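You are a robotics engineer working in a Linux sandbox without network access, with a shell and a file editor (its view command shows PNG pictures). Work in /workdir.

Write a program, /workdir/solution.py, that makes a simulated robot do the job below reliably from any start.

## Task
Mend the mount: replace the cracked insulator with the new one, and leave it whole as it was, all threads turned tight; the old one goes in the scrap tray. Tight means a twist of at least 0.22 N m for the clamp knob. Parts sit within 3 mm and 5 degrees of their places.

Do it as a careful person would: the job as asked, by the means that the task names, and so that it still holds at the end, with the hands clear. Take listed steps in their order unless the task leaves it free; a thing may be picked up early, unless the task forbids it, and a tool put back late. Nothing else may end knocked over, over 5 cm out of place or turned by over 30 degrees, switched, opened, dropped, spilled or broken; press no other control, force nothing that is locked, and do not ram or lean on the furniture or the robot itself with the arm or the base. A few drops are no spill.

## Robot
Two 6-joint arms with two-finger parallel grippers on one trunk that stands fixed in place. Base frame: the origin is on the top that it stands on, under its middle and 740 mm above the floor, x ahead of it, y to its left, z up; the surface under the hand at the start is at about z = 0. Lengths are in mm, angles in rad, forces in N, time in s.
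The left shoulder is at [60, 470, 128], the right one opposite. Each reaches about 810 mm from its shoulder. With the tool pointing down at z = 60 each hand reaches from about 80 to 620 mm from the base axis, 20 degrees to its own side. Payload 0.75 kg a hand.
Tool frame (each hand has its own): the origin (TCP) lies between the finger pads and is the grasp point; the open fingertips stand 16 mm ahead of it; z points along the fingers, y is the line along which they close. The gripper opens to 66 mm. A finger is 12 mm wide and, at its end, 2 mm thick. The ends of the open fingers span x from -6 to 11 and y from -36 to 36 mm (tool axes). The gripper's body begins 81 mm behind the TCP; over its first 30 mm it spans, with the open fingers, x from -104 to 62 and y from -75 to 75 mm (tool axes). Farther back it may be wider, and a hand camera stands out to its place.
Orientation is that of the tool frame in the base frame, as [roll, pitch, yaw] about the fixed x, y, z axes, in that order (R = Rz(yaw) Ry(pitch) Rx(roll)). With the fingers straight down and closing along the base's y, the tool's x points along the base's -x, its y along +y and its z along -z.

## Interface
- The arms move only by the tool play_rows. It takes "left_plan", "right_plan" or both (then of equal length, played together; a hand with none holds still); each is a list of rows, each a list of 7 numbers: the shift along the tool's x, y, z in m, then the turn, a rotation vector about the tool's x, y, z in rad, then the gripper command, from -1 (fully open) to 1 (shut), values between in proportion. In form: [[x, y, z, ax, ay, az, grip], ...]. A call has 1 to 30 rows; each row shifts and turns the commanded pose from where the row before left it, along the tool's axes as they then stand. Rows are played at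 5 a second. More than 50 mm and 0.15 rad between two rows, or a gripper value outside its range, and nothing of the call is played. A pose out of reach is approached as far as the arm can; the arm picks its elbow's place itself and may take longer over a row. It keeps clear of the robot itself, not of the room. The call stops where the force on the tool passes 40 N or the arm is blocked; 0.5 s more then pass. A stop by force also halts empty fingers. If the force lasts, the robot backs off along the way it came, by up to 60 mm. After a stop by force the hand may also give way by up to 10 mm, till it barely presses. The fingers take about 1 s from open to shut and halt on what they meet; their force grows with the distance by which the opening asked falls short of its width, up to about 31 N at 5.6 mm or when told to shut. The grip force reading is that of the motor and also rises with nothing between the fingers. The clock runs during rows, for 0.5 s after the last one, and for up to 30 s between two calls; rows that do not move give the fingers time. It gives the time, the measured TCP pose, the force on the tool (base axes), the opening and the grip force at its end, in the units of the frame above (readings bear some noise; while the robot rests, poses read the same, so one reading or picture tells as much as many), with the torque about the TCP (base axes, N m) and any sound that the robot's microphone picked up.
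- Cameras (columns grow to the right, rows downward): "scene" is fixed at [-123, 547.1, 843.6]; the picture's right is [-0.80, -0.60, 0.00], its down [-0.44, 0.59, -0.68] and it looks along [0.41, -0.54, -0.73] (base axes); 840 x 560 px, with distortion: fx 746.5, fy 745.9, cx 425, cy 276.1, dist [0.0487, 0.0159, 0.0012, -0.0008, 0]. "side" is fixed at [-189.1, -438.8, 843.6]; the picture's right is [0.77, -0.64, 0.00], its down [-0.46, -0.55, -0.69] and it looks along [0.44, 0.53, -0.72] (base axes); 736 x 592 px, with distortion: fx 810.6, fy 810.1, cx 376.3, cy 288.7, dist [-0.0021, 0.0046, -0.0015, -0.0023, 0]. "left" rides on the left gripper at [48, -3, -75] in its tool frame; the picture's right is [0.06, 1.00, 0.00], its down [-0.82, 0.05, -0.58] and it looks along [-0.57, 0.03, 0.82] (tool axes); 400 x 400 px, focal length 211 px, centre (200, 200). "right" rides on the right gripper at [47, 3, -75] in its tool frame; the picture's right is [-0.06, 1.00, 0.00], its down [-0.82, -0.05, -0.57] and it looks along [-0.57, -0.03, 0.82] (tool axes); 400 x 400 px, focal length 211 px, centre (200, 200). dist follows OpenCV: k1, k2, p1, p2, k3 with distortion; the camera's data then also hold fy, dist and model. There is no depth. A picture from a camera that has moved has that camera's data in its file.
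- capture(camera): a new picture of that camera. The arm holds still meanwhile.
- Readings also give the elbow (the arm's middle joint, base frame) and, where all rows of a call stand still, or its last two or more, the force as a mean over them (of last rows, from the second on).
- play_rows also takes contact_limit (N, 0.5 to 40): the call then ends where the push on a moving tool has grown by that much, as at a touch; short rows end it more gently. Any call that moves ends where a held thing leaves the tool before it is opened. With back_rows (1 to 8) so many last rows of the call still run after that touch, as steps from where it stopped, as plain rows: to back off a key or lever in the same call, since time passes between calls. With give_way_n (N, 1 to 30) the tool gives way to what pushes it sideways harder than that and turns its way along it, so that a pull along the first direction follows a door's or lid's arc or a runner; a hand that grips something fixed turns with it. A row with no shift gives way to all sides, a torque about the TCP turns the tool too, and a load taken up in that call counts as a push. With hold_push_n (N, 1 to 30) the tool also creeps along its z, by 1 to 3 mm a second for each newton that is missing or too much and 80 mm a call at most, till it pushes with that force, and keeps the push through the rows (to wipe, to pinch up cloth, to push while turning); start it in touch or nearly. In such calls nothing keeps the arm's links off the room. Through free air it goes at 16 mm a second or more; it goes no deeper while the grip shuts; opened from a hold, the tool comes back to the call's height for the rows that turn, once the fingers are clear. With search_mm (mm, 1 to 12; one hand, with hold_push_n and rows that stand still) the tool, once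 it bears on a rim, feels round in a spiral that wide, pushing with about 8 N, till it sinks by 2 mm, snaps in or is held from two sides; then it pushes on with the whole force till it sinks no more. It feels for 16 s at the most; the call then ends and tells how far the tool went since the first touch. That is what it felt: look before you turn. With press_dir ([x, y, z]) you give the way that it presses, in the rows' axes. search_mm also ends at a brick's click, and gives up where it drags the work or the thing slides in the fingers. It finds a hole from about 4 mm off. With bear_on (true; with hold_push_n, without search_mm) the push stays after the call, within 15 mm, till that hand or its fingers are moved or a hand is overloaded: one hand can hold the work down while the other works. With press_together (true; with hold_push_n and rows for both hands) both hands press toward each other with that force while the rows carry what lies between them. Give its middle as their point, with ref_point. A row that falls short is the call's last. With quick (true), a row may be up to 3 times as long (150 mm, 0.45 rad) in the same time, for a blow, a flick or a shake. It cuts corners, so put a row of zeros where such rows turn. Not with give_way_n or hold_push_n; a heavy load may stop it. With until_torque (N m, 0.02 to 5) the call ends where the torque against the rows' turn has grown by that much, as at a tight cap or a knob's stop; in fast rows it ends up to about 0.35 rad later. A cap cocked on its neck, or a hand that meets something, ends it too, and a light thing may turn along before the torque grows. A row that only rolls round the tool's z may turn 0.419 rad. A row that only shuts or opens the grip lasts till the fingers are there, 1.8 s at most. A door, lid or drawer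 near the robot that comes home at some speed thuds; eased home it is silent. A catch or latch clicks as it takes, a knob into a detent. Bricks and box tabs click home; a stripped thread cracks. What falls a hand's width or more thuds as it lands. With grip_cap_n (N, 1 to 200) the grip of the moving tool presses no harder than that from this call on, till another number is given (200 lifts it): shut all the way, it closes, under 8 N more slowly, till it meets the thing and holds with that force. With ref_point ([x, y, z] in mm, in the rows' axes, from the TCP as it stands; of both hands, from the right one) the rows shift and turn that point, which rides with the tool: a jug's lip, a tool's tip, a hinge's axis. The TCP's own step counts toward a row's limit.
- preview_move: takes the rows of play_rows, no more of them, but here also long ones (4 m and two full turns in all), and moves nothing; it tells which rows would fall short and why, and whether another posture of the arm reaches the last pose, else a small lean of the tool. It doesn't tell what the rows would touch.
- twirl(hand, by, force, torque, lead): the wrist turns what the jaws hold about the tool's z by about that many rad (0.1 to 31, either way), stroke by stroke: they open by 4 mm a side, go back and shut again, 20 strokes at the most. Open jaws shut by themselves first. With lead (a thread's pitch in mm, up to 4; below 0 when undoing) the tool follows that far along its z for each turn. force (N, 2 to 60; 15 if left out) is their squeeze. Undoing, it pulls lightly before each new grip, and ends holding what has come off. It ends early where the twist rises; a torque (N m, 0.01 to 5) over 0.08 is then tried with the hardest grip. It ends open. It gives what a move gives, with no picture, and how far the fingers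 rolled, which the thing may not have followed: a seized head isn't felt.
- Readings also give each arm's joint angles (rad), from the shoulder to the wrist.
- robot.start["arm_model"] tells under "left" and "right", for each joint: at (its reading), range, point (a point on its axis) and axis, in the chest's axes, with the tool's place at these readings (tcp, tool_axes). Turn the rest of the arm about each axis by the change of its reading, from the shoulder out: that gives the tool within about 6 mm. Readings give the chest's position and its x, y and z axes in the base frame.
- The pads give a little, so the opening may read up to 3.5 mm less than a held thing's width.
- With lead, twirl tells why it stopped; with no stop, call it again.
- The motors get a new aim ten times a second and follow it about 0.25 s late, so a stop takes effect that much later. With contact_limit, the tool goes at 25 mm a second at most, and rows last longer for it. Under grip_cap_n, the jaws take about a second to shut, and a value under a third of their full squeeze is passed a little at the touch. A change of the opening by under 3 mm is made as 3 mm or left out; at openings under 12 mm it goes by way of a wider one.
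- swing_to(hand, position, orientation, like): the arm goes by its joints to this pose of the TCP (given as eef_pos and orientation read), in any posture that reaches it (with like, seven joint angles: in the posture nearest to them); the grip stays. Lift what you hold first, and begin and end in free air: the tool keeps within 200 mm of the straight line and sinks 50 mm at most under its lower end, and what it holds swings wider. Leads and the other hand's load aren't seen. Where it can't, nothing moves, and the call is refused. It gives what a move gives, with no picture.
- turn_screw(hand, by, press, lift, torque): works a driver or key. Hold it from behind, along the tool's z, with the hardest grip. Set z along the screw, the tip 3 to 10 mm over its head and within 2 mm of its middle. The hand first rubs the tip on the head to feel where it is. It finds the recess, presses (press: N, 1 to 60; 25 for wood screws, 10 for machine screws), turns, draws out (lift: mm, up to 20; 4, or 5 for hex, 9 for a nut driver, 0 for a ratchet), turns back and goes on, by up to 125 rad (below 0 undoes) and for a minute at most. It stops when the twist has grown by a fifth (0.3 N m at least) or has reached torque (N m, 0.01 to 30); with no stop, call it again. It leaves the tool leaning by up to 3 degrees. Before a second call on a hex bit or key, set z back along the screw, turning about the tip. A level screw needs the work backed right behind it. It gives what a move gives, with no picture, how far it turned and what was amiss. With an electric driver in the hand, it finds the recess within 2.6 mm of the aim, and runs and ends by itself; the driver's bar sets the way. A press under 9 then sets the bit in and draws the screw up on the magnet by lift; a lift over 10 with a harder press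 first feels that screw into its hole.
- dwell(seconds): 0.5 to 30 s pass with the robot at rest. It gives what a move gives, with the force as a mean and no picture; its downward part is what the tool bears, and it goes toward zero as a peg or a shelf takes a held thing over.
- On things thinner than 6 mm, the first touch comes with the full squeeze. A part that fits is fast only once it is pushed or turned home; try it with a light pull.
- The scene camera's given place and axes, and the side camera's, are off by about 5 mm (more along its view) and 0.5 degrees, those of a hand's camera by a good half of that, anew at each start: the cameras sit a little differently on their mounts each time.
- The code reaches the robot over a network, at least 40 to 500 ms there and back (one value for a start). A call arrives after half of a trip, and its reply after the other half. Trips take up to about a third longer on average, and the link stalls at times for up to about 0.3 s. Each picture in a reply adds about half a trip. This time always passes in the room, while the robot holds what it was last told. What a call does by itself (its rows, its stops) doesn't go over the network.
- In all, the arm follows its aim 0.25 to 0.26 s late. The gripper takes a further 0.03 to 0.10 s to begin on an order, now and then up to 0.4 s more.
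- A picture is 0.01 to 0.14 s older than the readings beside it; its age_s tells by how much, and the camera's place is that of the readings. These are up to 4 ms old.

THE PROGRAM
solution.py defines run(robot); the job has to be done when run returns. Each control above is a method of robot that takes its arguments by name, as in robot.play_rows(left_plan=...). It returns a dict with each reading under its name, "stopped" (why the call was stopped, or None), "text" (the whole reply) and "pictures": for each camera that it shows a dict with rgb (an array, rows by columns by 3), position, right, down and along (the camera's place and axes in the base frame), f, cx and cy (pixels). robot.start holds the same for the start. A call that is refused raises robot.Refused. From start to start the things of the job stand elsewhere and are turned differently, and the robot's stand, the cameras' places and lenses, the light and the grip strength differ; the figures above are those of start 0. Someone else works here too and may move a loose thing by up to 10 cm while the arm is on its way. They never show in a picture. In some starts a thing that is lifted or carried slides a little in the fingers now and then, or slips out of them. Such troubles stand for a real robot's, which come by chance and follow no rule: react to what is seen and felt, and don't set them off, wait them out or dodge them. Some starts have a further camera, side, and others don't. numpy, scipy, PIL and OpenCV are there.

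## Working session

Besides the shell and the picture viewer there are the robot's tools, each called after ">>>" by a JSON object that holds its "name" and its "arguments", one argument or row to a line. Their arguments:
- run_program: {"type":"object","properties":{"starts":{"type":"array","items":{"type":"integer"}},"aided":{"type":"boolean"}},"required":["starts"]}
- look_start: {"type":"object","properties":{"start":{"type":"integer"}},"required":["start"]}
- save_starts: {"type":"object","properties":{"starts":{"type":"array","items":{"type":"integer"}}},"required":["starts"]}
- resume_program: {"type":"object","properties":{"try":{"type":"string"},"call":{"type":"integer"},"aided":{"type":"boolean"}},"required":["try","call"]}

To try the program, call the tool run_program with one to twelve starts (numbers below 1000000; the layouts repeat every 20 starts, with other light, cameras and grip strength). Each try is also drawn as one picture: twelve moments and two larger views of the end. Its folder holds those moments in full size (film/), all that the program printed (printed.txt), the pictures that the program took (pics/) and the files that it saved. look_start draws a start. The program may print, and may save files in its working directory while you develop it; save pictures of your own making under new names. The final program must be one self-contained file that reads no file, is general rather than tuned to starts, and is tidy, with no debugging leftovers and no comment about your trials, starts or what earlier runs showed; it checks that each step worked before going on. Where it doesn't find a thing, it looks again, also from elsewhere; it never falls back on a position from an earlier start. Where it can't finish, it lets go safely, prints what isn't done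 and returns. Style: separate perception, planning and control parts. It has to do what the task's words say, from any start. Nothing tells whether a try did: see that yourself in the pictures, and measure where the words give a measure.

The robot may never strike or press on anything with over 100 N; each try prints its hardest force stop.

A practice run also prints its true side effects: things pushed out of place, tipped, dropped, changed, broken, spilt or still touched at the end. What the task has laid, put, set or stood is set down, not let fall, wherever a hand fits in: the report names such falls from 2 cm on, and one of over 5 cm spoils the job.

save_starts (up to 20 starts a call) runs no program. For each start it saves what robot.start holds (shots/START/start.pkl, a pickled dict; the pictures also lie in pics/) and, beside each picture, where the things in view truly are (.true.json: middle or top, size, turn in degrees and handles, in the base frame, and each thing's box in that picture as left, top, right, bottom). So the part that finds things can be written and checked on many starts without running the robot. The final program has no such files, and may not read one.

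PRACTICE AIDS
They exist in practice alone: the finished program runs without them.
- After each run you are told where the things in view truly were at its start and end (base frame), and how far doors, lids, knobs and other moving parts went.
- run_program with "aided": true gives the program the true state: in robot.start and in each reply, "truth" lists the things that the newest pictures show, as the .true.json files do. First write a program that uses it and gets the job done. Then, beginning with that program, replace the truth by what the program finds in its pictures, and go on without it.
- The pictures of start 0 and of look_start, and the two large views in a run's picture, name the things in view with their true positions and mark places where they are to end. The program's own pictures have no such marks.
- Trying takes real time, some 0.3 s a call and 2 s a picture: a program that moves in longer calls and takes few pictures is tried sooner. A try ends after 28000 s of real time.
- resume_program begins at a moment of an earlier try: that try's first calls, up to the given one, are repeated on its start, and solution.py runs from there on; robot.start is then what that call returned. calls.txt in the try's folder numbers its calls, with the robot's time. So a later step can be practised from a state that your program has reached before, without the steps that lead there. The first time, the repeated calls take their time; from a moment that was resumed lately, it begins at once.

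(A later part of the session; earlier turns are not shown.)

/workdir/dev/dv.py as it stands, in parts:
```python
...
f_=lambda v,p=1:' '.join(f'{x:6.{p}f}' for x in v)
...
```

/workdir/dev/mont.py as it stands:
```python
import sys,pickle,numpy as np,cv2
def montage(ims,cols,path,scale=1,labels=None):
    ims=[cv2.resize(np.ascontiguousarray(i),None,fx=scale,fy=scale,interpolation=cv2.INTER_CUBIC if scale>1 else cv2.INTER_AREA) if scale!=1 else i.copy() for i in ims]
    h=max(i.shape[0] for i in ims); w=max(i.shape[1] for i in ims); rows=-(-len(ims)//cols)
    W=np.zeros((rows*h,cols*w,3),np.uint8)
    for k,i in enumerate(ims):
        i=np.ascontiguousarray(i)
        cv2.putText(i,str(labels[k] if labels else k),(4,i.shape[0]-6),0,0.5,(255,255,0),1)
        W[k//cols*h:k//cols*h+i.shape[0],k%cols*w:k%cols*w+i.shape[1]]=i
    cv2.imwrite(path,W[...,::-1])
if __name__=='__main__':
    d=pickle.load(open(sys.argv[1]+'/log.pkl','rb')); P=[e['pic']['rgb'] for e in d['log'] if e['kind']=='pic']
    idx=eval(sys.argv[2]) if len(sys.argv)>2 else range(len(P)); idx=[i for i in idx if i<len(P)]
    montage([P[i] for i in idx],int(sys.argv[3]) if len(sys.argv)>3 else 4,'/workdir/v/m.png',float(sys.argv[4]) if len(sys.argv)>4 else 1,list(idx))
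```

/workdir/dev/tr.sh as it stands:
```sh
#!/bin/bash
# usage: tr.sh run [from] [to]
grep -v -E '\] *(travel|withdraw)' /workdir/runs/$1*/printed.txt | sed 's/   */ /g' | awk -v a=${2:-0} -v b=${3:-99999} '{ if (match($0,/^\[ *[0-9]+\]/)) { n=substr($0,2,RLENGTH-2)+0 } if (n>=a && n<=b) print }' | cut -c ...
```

```bash
cd /workdir && dev/tr.sh 014 261 403 | cut -c1-200; ls runs/014_start6; tail -5 runs/014_start6/calls.txt | cut -c1-200
```

```text
[264] look left (335.0 183.6 40.4 yaw -60 lean 0.2) NO mount 0.00/0 d 0.0 0.0 0.0 | 0.0 0.0 0.0
 feed bar 1.00/208 d 0.1 0.2 -0.0 | -0.3 0.3 0.1 grasp 0.7 0.1 17.7 at (334.7 184.3 22.7 yaw 30 lean 0.2) TRUE 333.6 184.2 foot 21.0 tilt 0
[268] look left (273.3 -8.4 137.4 yaw -90 lean 0.7) mount 1.00/106 d -0.2 -0.5 0.0 | -0.2 -0.0 -0.1
 feed bar 0.91/165 d -0.0 0.1 0.1 | 0.0 0.0 -0.0 grasp 0.8 0.1 17.6 at (273.5 -7.5 119.8 yaw 0 lean 0.3) TRUE 273.6 -7.1 foot 119.0 tilt 0
[268] line_up left (274.6 -6.1 60.0 yaw 0 lean 0.0) -1.57 5
[269] reach (274.4 -7.0 113.1 yaw -90 lean 0.4) n=1 e -0.4 0.1 0.3 | 0.2 0.2 -0.0 F -0 0 -1 w 29.7
[270] look left (273.7 -7.4 113.7 yaw -90 lean 0.4) mount 1.00/106 d -0.0 -0.4 -0.1 | -0.0 -0.1 -0.0
 feed bar 0.98/197 d 0.0 0.1 -0.1 | -0.1 0.0 -0.0 grasp 0.9 0.1 17.6 at (273.8 -6.4 96.1 yaw 0 lean 0.3) TRUE 273.6 -7.1 foot 95.0 tilt 0
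[271] press (274.4 -7.1 102.1 yaw -90 lean 0.5) e 0.5 -1.0 5.7 | -0.2 -0.1 -0.0 F 4 -7 14 w 29.7
[272] look left (274.2 -8.6 108.0 yaw -90 lean 0.5) mount 1.00/104 d -0.1 0.1 -0.3 | 0.0 0.0 0.0
 feed bar 0.97/193 d -0.0 -0.2 0.0 | 0.1 0.1 -0.0 grasp 0.7 0.0 17.6 at (274.4 -7.9 90.4 yaw 0 lean 0.1) TRUE 274.6 -8.1 foot 90.0 tilt 0
[272] line_up left (274.6 -6.1 60.0 yaw 0 lean 0.0) -1.57 5
[276] reach (274.4 -6.9 113.1 yaw -90 lean 0.5) n=4 e 0.2 0.3 -0.1 | -0.2 0.0 0.1 F 1 -2 1 w 29.7
[277] look left (273.8 -7.1 112.9 yaw -90 lean 0.5) mount 1.00/104 d -0.0 -0.0 -0.1 | -0.0 -0.0 -0.0
 feed bar 0.96/194 d -0.0 0.2 0.0 | -0.1 0.0 -0.0 grasp 0.8 0.0 17.6 at (274.0 -6.3 95.4 yaw 0 lean 0.3) TRUE 273.6 -6.1 foot 95.0 tilt 0
[278] press (274.4 -7.0 102.1 yaw -90 lean 0.6) e 0.9 0.8 -0.3 | 0.1 -0.1 0.0 F 1 -2 1 w 29.7
[279] look left (274.6 -7.0 101.7 yaw -90 lean 0.7) mount 1.00/109 d -0.0 -0.1 -0.0 | -0.0 0.0 0.0
 feed bar 0.97/190 d -0.0 -0.1 0.2 | -0.3 0.3 0.0 grasp 0.7 0.0 17.3 at (274.8 -6.2 84.4 yaw 0 lean 0.3) TRUE 274.6 -6.1 foot 83.0 tilt 1
[280] press (274.3 -7.0 75.3 yaw -90 lean 1.0) e -0.2 0.0 2.9 | 0.1 -0.0 0.1 F 2 -4 8 w 29.7
[284] put_on holder (274.6 -6.1 68.0 yaw 0 lean 0.0)
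[284] fetch holder [274.6 -6.1 68.0]
[284] pick left holder
[287] look left (152.4 135.4 66.9 yaw -91 lean 1.0) mount 1.00/68 d 2.3 0.3 -0.5 | 0.2 -0.1 0.2
[287] confirm True holder 1.00/134 d 0.1 -0.1 -0.1 | -0.1 -0.0 -0.1 (154.5 136.3 -0.2 yaw -1 lean 0.8) TRUE 155.9 135.3 foot 0.0 tilt 0
[290] look left (154.0 136.9 21.5 yaw -91 lean 0.8) mount 0.99/67 d 0.7 -0.6 0.1 | 0.0 0.0 -0.0
[290] confirm True holder 1.00/195 d -0.6 0.6 0.4 | 0.2 -0.2 0.1 (153.8 136.9 0.2 yaw -0 lean 0.5) TRUE 155.9 135.3 foot 0.0 tilt 0
[295] look left (153.6 136.4 42.6 yaw -91 lean 0.2) mount 0.96/25 d -0.1 -0.1 0.0 | -0.0 0.0 -0.0
 holder 0.98/199 d 0.1 0.4 -0.2 | -0.3 0.1 0.1 grasp 0.3 0.1 18.6 at (153.7 136.6 24.1 yaw -0 lean 0.6) TRUE 155.9 135.3 foot 24.0 tilt 0
[299] look left (274.0 -6.6 140.0 yaw -89 lean 0.6) NO mount 1.00/9 d -1.0 0.2 0.0 | 0.0 0.0 0.1
 holder 0.97/166 d 0.0 -0.1 0.4 | -0.1 -0.0 0.1 grasp 0.2 0.1 18.2 at (274.2 -6.3 121.8 yaw 1 lean 0.1) TRUE 275.6 -6.1 foot 121.0 tilt 1
[299] line_up left (274.6 -6.1 68.0 yaw 0 lean 0.0) -1.57 5
[305] reach (274.3 -6.4 113.7 yaw -90 lean 0.6) n=6 e -0.6 -0.2 -0.4 | 0.0 -0.0 -0.0 F 1 -1 2 w 41.6
[306] look left (274.1 -7.1 113.6 yaw -90 lean 0.7) mount 0.98/53 d -1.0 -0.2 -0.2 | -0.1 0.0 -0.2
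 holder 0.98/164 d 0.1 0.3 0.3 | 0.1 -0.5 -0.1 grasp 0.5 0.2 17.9 at (274.4 -6.4 95.7 yaw 0 lean 0.5) TRUE 274.6 -7.1 foot 94.0 tilt 1
[307] press (274.4 -6.7 102.4 yaw -90 lean 0.3) e -0.1 1.0 0.3 | 0.1 -0.4 0.0 F 1 -6 2 w 41.6
[308] look left (273.3 -6.2 103.1 yaw -90 lean 0.6) mount 0.99/88 d -0.1 -0.2 -0.2 | 0.1 0.1 0.0
 holder 0.93/175 d 0.0 0.1 -0.1 | -0.1 -0.4 0.0 grasp 0.6 0.2 18.0 at (273.7 -5.4 85.1 yaw 0 lean 0.9) TRUE 273.6 -6.1 foot 83.0 tilt 1
[309] press (274.5 -6.9 84.0 yaw -90 lean 0.7) e 0.2 0.5 3.1 | -0.0 -0.4 -0.2 F 1 -2 6 w 41.6
[313] screw_on clamp knob (274.9 -61.1 82.0 yaw 0 lean 0.0)
[313] fetch clamp knob [274.9 -61.1 82.0]
[313] pick right clamp knob
[316] look right (215.6 -172.9 69.0 yaw 69 lean 0.9) mount 0.97/150 d -0.7 2.1 -0.8 | 0.2 -0.1 0.3
[316] confirm True clamp knob 0.81/48 d 0.2 0.2 0.7 | -0.1 -0.0 -0.0 (216.6 -169.9 1.5 yaw -156 lean 0.3) TRUE 217.4 -167.4 foot 0.0 tilt 0
[319] look right (217.0 -171.2 26.5 yaw 69 lean 0.4) mount 0.98/145 d -0.7 0.5 0.4 | -0.1 -0.0 -0.0
[319] confirm True clamp knob 0.78/66 d 0.8 0.7 0.5 | -0.1 0.1 -0.0 (216.2 -170.9 1.9 yaw -156 lean 0.4) TRUE 217.4 -167.4 foot 0.0 tilt 0
[323] look right (215.9 -173.0 47.3 yaw 68 lean 0.0) mount 0.97/68 d 0.1 0.1 -0.1 | 0.0 -0.0 0.0
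 clamp knob 0.85/44 d -1.1 -1.0 -0.1 | 0.0 -0.1 -0.0 grasp -2.3 -0.1 21.3 at (216.8 -170.9 26.0 yaw -156 lean 0.3) TRUE 218.4 -167.4 foot 24.0 tilt 0
[327] look right (278.6 -58.7 142.0 yaw -143 lean 0.5) mount 0.98/65 d -0.8 -1.9 -0.1 | -0.2 0.1 -0.1
 clamp knob 0.83/40 d -0.1 -0.2 -0.3 | -0.1 -0.0 0.0 grasp -2.5 -0.0 21.5 at (276.5 -60.1 120.5 yaw -8 lean 0.3) TRUE 275.9 -59.1 foot 120.0 tilt 0
[327] line_up right (274.9 -61.1 82.0 yaw 0 lean 0.0) 3.79 4
[332] reach (277.0 -59.7 116.0 yaw -143 lean 0.4) n=5 e -0.3 -0.4 0.1 | -0.1 0.2 -0.2 F 3 2 4 w 36.0
[333] look right (278.1 -61.1 116.0 yaw -143 lean 0.7) mount 1.00/61 d -0.6 -0.2 0.0 | -0.0 0.0 -0.0
 clamp knob 0.87/45 d -0.2 -0.1 -0.2 | -0.1 -0.0 0.0 grasp -2.7 -0.1 21.7 at (275.7 -62.7 94.3 yaw -8 lean 0.4) TRUE 274.9 -62.1 foot 94.0 tilt 0
[334] reach (277.2 -59.6 116.2 yaw -143 lean 0.4) n=1 e -0.1 -0.4 -0.7 | 0.2 -0.2 0.1 F 3 2 4 w 36.0
[335] look right (278.2 -61.1 115.5 yaw -143 lean 0.4) mount 1.00/60 d 0.2 0.1 -0.0 | 0.0 -0.0 0.0
 clamp knob 0.87/45 d -0.0 -0.1 -0.1 | -0.1 0.0 0.0 grasp -2.8 -0.1 21.8 at (275.8 -62.6 93.7 yaw -8 lean 0.1) TRUE 274.9 -62.1 foot 93.0 tilt 0
[337] reach (277.3 -59.6 116.3 yaw -143 lean 0.4) n=2 e 0.1 0.4 -0.2 | -0.2 -0.1 -0.2 F 1 1 3 w 36.0
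[338] look right (278.6 -59.9 116.1 yaw -143 lean 0.3) mount 1.00/62 d -0.1 0.1 -0.1 | 0.0 0.0 0.0
 clamp knob 0.83/43 d -0.1 -0.1 -0.1 | -0.1 -0.0 0.0 grasp -2.9 -0.1 21.9 at (276.2 -61.5 94.3 yaw -8 lean 0.2) TRUE 275.9 -61.1 foot 94.0 tilt 0
[339] reach (277.3 -59.5 116.4 yaw -143 lean 0.4) n=1 e -0.5 0.0 -1.1 | -0.1 0.3 0.1 F 0 2 4 w 36.0
[340] look right (278.0 -60.3 115.2 yaw -143 lean 0.8) mount 1.00/61 d -0.0 -0.0 -0.0 | 0.0 0.0 -0.0
 clamp knob 0.85/44 d 0.0 -0.0 0.0 | -0.1 0.0 0.0 grasp -2.9 -0.0 21.9 at (275.4 -61.9 93.4 yaw -8 lean 0.5) TRUE 274.9 -61.1 foot 93.0 tilt 1
[341] press (277.3 -59.6 109.4 yaw -143 lean 0.5) e -0.7 0.8 2.6 | -0.0 -0.0 0.1 F 5 6 12 w 36.0
[342] roll -5.40 (274.7 -57.4 110.3 yaw -91 lean 0.9) F -1 2 0 T [-0.23, -0.3, 0.05] w 35.7
[343] press (274.7 -57.4 116.3 yaw -91 lean 0.9) e 0.2 -0.2 -5.9 | 0.0 0.1 -0.2 F -2 -2 -24 w 35.7
[350] roll -5.40 (274.0 -60.9 108.6 yaw -92 lean 0.1) F 2 -1 5 T [-0.13, 0.31, 0.06] w 36.0
[358] roll -5.40 (273.9 -61.4 107.6 yaw -92 lean 0.1) F -1 -2 5 T [0.08, 0.02, 0.03] w 35.0
[364] reach (274.9 -61.1 107.6 yaw -143 lean 0.0) n=4 e 0.2 0.9 0.6 | -0.3 -0.2 0.2 F 2 2 5 w 52.1
[367] roll -5.40 (273.8 -60.2 105.1 yaw -92 lean 0.2) F 5 8 8 T [-0.29, 0.31, 0.06] w 35.0
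[373] roll -5.40 (273.8 -60.7 106.0 yaw -92 lean 0.1) F 2 5 6 T [-0.25, 0.34, 0.03] w 36.0
[379] !! stopped in row 28 (right hand): the torque grew by the amount asked; the commanded pose is now the measured one | None | ["right joints allow a turn about the tool's z of: [1.745, -4.189]", '
[379] roll -5.40 (272.5 -60.7 102.7 yaw -15 lean 0.4) F -1 -0 0 T [0.29, -0.12, -0.26] w 35.0
[382] screw_on clamp knob (274.3 48.9 82.0 yaw 0 lean 0.0)
[382] fetch clamp knob [274.3 48.9 82.0]
[382] pick left clamp knob
[386] look left (379.9 51.4 68.9 yaw -151 lean 0.4) mount 0.93/70 d -2.5 0.8 0.4 | 0.1 0.1 -0.1
[386] confirm True clamp knob 0.90/53 d 0.5 0.4 0.9 | 0.0 0.0 -0.0 (376.8 52.9 1.3 yaw 89 lean 0.5) TRUE 374.3 52.4 foot 0.0 tilt 0
[389] look left (374.9 53.1 25.9 yaw -151 lean 0.4) mount 1.00/64 d -0.6 -0.4 -0.1 | -0.0 -0.5 0.0
[389] confirm True clamp knob 0.85/71 d 0.4 -0.5 -0.5 | -0.1 0.1 0.0 (377.3 53.3 0.8 yaw 89 lean 0.5) TRUE 374.3 52.4 foot 0.0 tilt 0
[394] reach (377.2 53.2 22.8 yaw -151 lean 0.5) n=5 e -0.4 -0.8 0.0 | -0.1 0.3 0.0 F 2 -3 3 w 65.5
[397] look left (376.2 52.3 46.0 yaw -151 lean 0.5) mount 1.00/25 d -0.3 -0.2 -0.4 | 0.1 -0.2 0.1
 clamp knob 0.84/37 d -0.3 0.1 -1.2 | 0.0 -0.1 -0.0 grasp 0.4 0.2 21.2 at (376.7 52.5 24.8 yaw 89 lean 0.4) TRUE 375.3 51.4 foot 25.0 tilt 0
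[401] look left (271.8 49.3 144.9 yaw 92 lean 0.3) mount 1.00/85 d 1.0 1.5 -0.8 | 0.0 -0.1 -0.0
 clamp knob 0.84/38 d -0.3 0.3 -0.5 | -0.0 -0.1 -0.0 grasp -0.0 0.3 21.7 at (271.6 49.2 123.3 yaw -28 lean 0.3) TRUE 271.3 47.9 foot 123.0 tilt 1
[401] line_up left (274.3 48.9 82.0 yaw 0 lean 0.0) 1.60 4
[403] reach (274.5 48.8 116.2 yaw 92 lean 0.2) n=2 e -0.3 -0.3 -1.0 | -0.3 -0.2 0.2 F 2 -3 4 w 35.0
calls.txt
film
film.png
log.pkl
pics
printed.txt
solution.py
444 862.9 s play_rows
445 864.5 s play_rows
446 866.3 s play_rows
447 867.2 s play_rows
448 873.1 s play_rows
```

```bash
cd /workdir && cat > dev/an10.py <<'EOF'
from dv import *
import sys
for run in sys.argv[1:]:
    d=pickle.load(open(glob.glob(f'/workdir/runs/{run}*/log.pkl')[0],'rb'))
    for e in d['log']:
        if 'until_torque' in e['kw'] and e['r']['stopped']: print(e['n'],e['r']['text'])
    for side in ('left','right'):
        L=[e['lag'] for e in d['log'] if 'lag' in e and side+'_plan' in e['kw']]
        err=np.array([np.where(abs(l['change'])>.004,l['lag']-l['pred'],np.nan) for l in L])*1e3
        print(side,len(L),'rms',f_(np.sqrt(np.nanmean(err**2,0))),'scale',f_(L[-1]['state'][:,1],2),'sag range',f_(np.min([l['state'][:,0] for l in L],0)*1e3,0),'|',f_(np.max([l['state'][:,0] for l in L],0)*1e3,0))
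EOF
cd dev && python an10.py 014
```

```text
379 time: 710.7
left_eef_pos: [274.8, 471.6, 304.7]
left_orientation: [-3.121, 0.033, 3.075]
left_wrist_force: [0.4, -0.9, 0.7]
left_torque: [0.02, 0.0, -0.04]
left_width: 65.5
left_grip_force: 0.0
left_joint angles: [-0.03, -0.461, 0.0, 1.758, 0.024, 1.813, -0.091]
left_elbow: [-20.0, 468.0, 423.1]
right_eef_pos: [282.2, -61.3, 105.0]
right_orientation: [-3.105, -0.029, 2.965]
right_wrist_force: [-0.6, -0.5, 0.5]
right_torque: [0.29, -0.12, -0.26]
right_width: 35.0
right_grip_force: 27.0
right_joint angles: [1.066, 0.442, 0.0, 1.363, 0.017, 1.381, 1.237]
right_elbow: [148.0, -311.0, 374.1]
right joints allow a turn about the tool's z of: [1.745, -4.189]
chest position: [-0.2, -0.0, 128.2]
chest axes: [[1.0, 0.0, 0.0], [0.0, 1.0, 0.0], [0.0, 0.0, 1.0]]
stopped in row 28 (right hand): the torque grew by the amount asked; the commanded pose is now the measured one
443 time: 861.9
left_eef_pos: [277.1, 51.5, 101.7]
left_orientation: [3.126, 0.012, 0.393]
left_wrist_force: [2.8, -3.4, 4.7]
left_torque: [0.18, 0.16, -0.44]
left_width: 35.0
left_grip_force: 27.0
left_joint angles: [1.087, 0.426, 0.0, 1.398, 0.014, 1.304, -1.667]
left_elbow: [143.0, 312.2, 377.0]
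right_eef_pos: [280.7, -469.3, 306.1]
right_orientation: [3.107, -0.035, -3.06]
right_wrist_force: [-0.3, -0.1, -0.5]
right_torque: [0.0, 0.03, -0.03]
right_width: 66.1
right_grip_force: 0.1
right_joint angles: [-0.024, -0.398, 0.0, 1.707, 0.031, 1.871, -0.099]
right_elbow: [-1.0, -467.8, 427.9]
left joints allow a turn about the tool's z of: [1.396, -4.538]
chest position: [-0.2, -0.0, 128.2]
chest axes: [[1.0, 0.0, 0.0], [0.0, 1.0, 0.0], [0.0, 0.0, 1.0]]
stopped in row 30 (left hand): the torque grew by the amount asked; the commanded pose is now the measured one
left 131 rms    4.6    7.1    6.5    4.8    5.4    5.5 scale   0.85   0.99   1.27   0.59   0.57   0.80 sag range     -8    -40    -32    -21    -21    -28 |     29     37     17      7      8      9
right 69 rms    6.4    6.3    6.6    5.1    5.7    6.0 scale   1.14   1.10   1.35   0.76   0.97   0.97 sag range     -5    -31    -11    -17    -24     -9 |     34     -0     21     10     12     49
```

```bash
cd /workdir && cp solution.py dev/keep_014.py && cat > solution.py <<'EOF'
import numpy as np
def run(robot):
    def roll(a, n=1, still=2, grip=1, **k):
        r = robot.play_rows(right_plan=[[0,0,0,0,0,a/n,grip]]*n+[[0]*6+[grip]]*still, **k)
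        return r
    def yaw():
        t = robot.capture(camera='right')['truth']
        return [(q['yaw'], q['foot_top_z'], q['tilt']) for q in t if q['name']=='clamp knob' and q['centre'][1]<0]
    def show(tag, r, y=None):
        print(tag, 'q6', r['right_joint angles'][-1], 'T', r['right_torque'], 'F', r['right_wrist_force'], 'w', r['right_width'], r['right_grip_force'], r['stopped'], r.get('sound'), y, [l for l in r['text'].split('\n') if not l.startswith(('left', 'right', 'chest', 'time'))])
    print(list(robot.start))
    r = roll(2.8, 20); show('2.8', r, yaw())
    a = 2.8
    for i in range(34):
        r = roll(0.07); a += 0.07
        show(f'{a:.2f}', r, yaw() if i % 2 else None)
    for i in range(6):
        r = roll(-0.07); a -= 0.07
        show(f'{a:.2f}', r, yaw())
EOF
```

```text
(no output)
```

>>> {"name": "resume_program", "arguments": {
  "try": "runs/014_start6",
  "call": 378,
  "aided": true
}}

```text
start 6: the program ran to its end; ended at 759 s after 65 calls; force stops 0; side effects: mount knob is still touched; picture: runs/015_start6/film.png
truly, at the start (base frame, mm): insulator middle [250.0, 192.0, 23.0], turned -78.0 degrees; insulator middle [280.0, -55.0, 38.0], turned -90.0 degrees; copper feed bar middle [280.0, 0.0, 64.0], turned -90.0 degrees; electrode holder middle [280.0, 0.0, 79.0], turned -90.0 degrees; clamp knob middle [280.0, 55.0, 94.0], turned -90.0 degrees; clamp knob middle [280.0, -55.0, 94.0], turned -90.0 degrees; cracked insulator middle [280.0, 55.0, 38.0], turned -90.0 degrees; scrap tray top [332.0, -228.0, 4.0], turned -128.0 degrees; scrap tray middle [332.0, -228.0, 18.0], turned -128.0 degrees; leaflet middle [582.0, -28.0, 133.0], turned -99.0 degrees
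truly, at the end (base frame, mm): insulator middle [280.0, 55.0, 38.0], turned -92.0 degrees; insulator middle [280.0, -55.0, 38.0], turned -90.0 degrees; copper feed bar middle [279.0, -1.0, 64.0], turned -90.0 degrees; electrode holder middle [279.0, 0.0, 79.0], turned -90.0 degrees; clamp knob middle [380.0, 58.0, 12.0], turned 47.0 degrees; clamp knob middle [280.0, -55.0, 94.0], turned -24.0 degrees; cracked insulator middle [332.0, -229.0, 27.0], turned 45.0 degrees; scrap tray top [332.0, -228.0, 4.0], turned -128.0 degrees; scrap tray middle [332.0, -228.0, 18.0], turned -128.0 degrees; leaflet middle [582.0, -28.0, 133.0], turned -99.0 degrees
]
3.92 q6 1.086 T [0.1, -0.02, 0.36] F [-0.9, -3.1, 6.6] w 35.0 26.4 None None [(-16.0, [82.0, 106.0], 0)] []
3.99 q6 1.15 T [0.65, -0.15, 0.39] F [-4.9, -10.1, 0.4] w 35.0 26.7 None None None []
4.06 q6 1.216 T [0.36, -0.06, 0.5] F [-3.0, -6.7, 4.0] w 35.0 26.7 None None [(-23.0, [82.0, 106.0], 0)] []
4.13 q6 1.276 T [0.07, 0.05, 0.58] F [-0.4, -3.2, 5.9] w 35.3 26.6 None None None []
4.20 q6 1.356 T [-0.28, 0.12, 0.45] F [-1.0, 0.0, 6.0] w 35.3 26.6 None None [(-26.0, [82.0, 106.0], 0)] []
4.27 q6 1.433 T [-0.42, 0.19, 0.35] F [-0.9, 1.0, 7.7] w 35.3 27.1 None None None []
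4.34 q6 1.482 T [0.08, 0.23, 0.64] F [-2.0, -0.5, 4.8] w 35.3 26.7 None None [(-28.0, [82.0, 106.0], 0)] []
4.41 q6 1.578 T [0.39, -0.17, 0.3] F [-2.3, -2.3, 1.1] w 34.6 27.0 None None None []
4.48 q6 1.637 T [-0.1, 0.02, 0.42] F [-0.4, 3.5, 2.8] w 34.3 27.0 None None [(-28.0, [82.0, 106.0], 0)] []
4.55 q6 1.703 T [0.47, -0.21, 0.47] F [-7.6, -5.6, 0.4] w 34.6 27.2 None None None []
4.62 q6 1.763 T [-0.13, 0.35, 0.76] F [-0.8, 5.7, 3.4] w 34.3 27.0 None None [(-29.0, [82.0, 106.0], 0)] []
4.69 q6 1.819 T [0.2, 0.07, 0.87] F [-3.4, -0.9, 0.3] w 34.3 27.0 None None None []
4.76 q6 1.885 T [-0.35, 0.33, 0.96] F [2.0, 8.8, 1.4] w 33.9 26.9 None None [(-35.0, [82.0, 106.0], 0)] []
4.83 q6 2.002 T [-0.15, 0.08, 0.27] F [1.6, 13.0, 3.4] w 32.5 26.7 None None None []
4.90 q6 2.063 T [0.01, -0.05, 0.47] F [2.6, 11.5, 0.9] w 31.5 27.0 None None [(-35.0, [82.0, 106.0], 0)] []
4.97 q6 2.121 T [0.14, 0.24, 0.59] F [2.9, 14.1, 0.2] w 31.1 27.1 None None None []
5.04 q6 2.185 T [-0.17, 0.27, 0.74] F [5.7, 18.2, 0.7] w 30.4 27.4 None None [(-35.0, [82.0, 106.0], 0)] []
5.11 q6 2.255 T [0.52, -0.12, 0.66] F [1.9, 11.8, -0.9] w 29.7 27.3 None None None []
5.18 q6 2.318 T [-0.29, 0.26, 0.79] F [9.1, 25.3, 0.1] w 29.0 26.9 None None [(-35.0, [82.0, 106.0], 0)] []
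5.11 q6 2.318 T [-0.23, 0.01, -0.08] F [8.5, 28.5, 3.2] w 29.0 26.8 None None [(-35.0, [82.0, 106.0], 0)] []
5.04 q6 2.26 T [0.24, -0.36, -0.34] F [5.8, 26.3, 2.5] w 28.0 27.3 None None [(-35.0, [82.0, 106.0], 0)] []
4.97 q6 2.189 T [0.25, -0.32, -0.29] F [3.1, 23.3, 0.4] w 27.3 27.3 None None [(-35.0, [82.0, 106.0], 0)] []
4.90 q6 2.128 T [0.43, -0.59, -0.54] F [-0.1, 19.6, 0.3] w 27.3 26.1 None None [(-33.0, [82.0, 106.0], 0)] []
4.83 q6 2.056 T [0.29, -0.4, -0.49] F [1.4, 19.8, 2.3] w 27.3 27.3 None None [(-29.0, [82.0, 106.0], 0)] []
4.76 q6 1.977 T [0.44, -0.42, -0.3] F [-1.4, 16.1, -0.1] w 27.3 27.0 None None [(-24.0, [82.0, 106.0], 0)] []
```

```bash
cd /workdir && cat runs/015_start6/printed.txt | cut -c1-200 | head -20
```

```text
['stopped', 'text', 'time', 'left_eef_pos', 'left_orientation', 'left_wrist_force', 'left_mean force', 'left_torque', 'left_width', 'left_grip_force', 'left_joint angles', 'left_elbow', 'right_eef_pos
2.8 q6 -0.01 T [0.28, 0.11, 0.04] F [-3.5, -7.9, 6.2] w 35.3 26.4 None None [(48.0, [82.0, 106.0], 0)] []
2.87 q6 0.056 T [-0.07, 0.18, 0.07] F [-0.4, -1.6, 9.0] w 35.0 26.7 None None None []
2.94 q6 0.127 T [0.09, 0.15, 0.06] F [-1.5, -3.2, 6.4] w 35.0 27.1 None None [(40.0, [82.0, 106.0], 0)] []
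3.01 q6 0.197 T [0.1, 0.17, 0.06] F [-0.7, -3.1, 9.0] w 35.0 27.1 None None None []
3.08 q6 0.267 T [-0.06, 0.17, 0.09] F [-0.7, -1.2, 9.2] w 35.0 26.7 None None [(32.0, [82.0, 106.0], 0)] []
3.15 q6 0.337 T [0.09, 0.15, 0.07] F [-1.0, -2.3, 8.4] w 35.0 27.4 None None None []
3.22 q6 0.407 T [0.25, 0.08, 0.07] F [-1.9, -5.8, 5.7] w 35.0 27.0 None None [(24.0, [82.0, 106.0], 0)] []
3.29 q6 0.476 T [0.25, 0.04, 0.07] F [-1.9, -3.5, 6.5] w 35.0 27.1 None None None []
3.36 q6 0.548 T [0.03, 0.13, 0.05] F [1.2, 0.8, 8.6] w 35.0 27.1 None None [(15.0, [82.0, 106.0], 0)] []
3.43 q6 0.618 T [0.01, 0.08, 0.08] F [0.2, -2.2, 8.8] w 35.0 26.7 None None None []
3.50 q6 0.684 T [0.22, 0.05, 0.07] F [-2.3, -3.0, 6.1] w 35.0 27.2 None None [(8.0, [82.0, 106.0], 0)] []
3.57 q6 0.754 T [0.22, 0.01, 0.12] F [-2.0, -3.1, 6.8] w 35.0 27.0 None None None []
3.64 q6 0.819 T [0.15, 0.01, 0.14] F [-2.1, -3.2, 5.9] w 35.0 27.0 None None [(0.0, [82.0, 106.0], 0)] []
3.71 q6 0.885 T [-0.11, 0.02, 0.17] F [-2.0, -1.2, 6.0] w 35.0 26.9 None None None []
3.78 q6 0.955 T [-0.06, 0.0, 0.21] F [-1.8, -2.2, 6.3] w 35.0 26.7 None None [(-8.0, [82.0, 106.0], 0)] []
3.85 q6 1.018 T [-0.11, 0.04, 0.29] F [-1.6, -2.1, 7.5] w 35.0 26.1 None None None []
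3.92 q6 1.086 T [0.1, -0.02, 0.36] F [-0.9, -3.1, 6.6] w 35.0 26.4 None None [(-16.0, [82.0, 106.0], 0)] []
3.99 q6 1.15 T [0.65, -0.15, 0.39] F [-4.9, -10.1, 0.4] w 35.0 26.7 None None None []
4.06 q6 1.216 T [0.36, -0.06, 0.5] F [-3.0, -6.7, 4.0] w 35.0 26.7 None None [(-23.0, [82.0, 106.0], 0)] []
```

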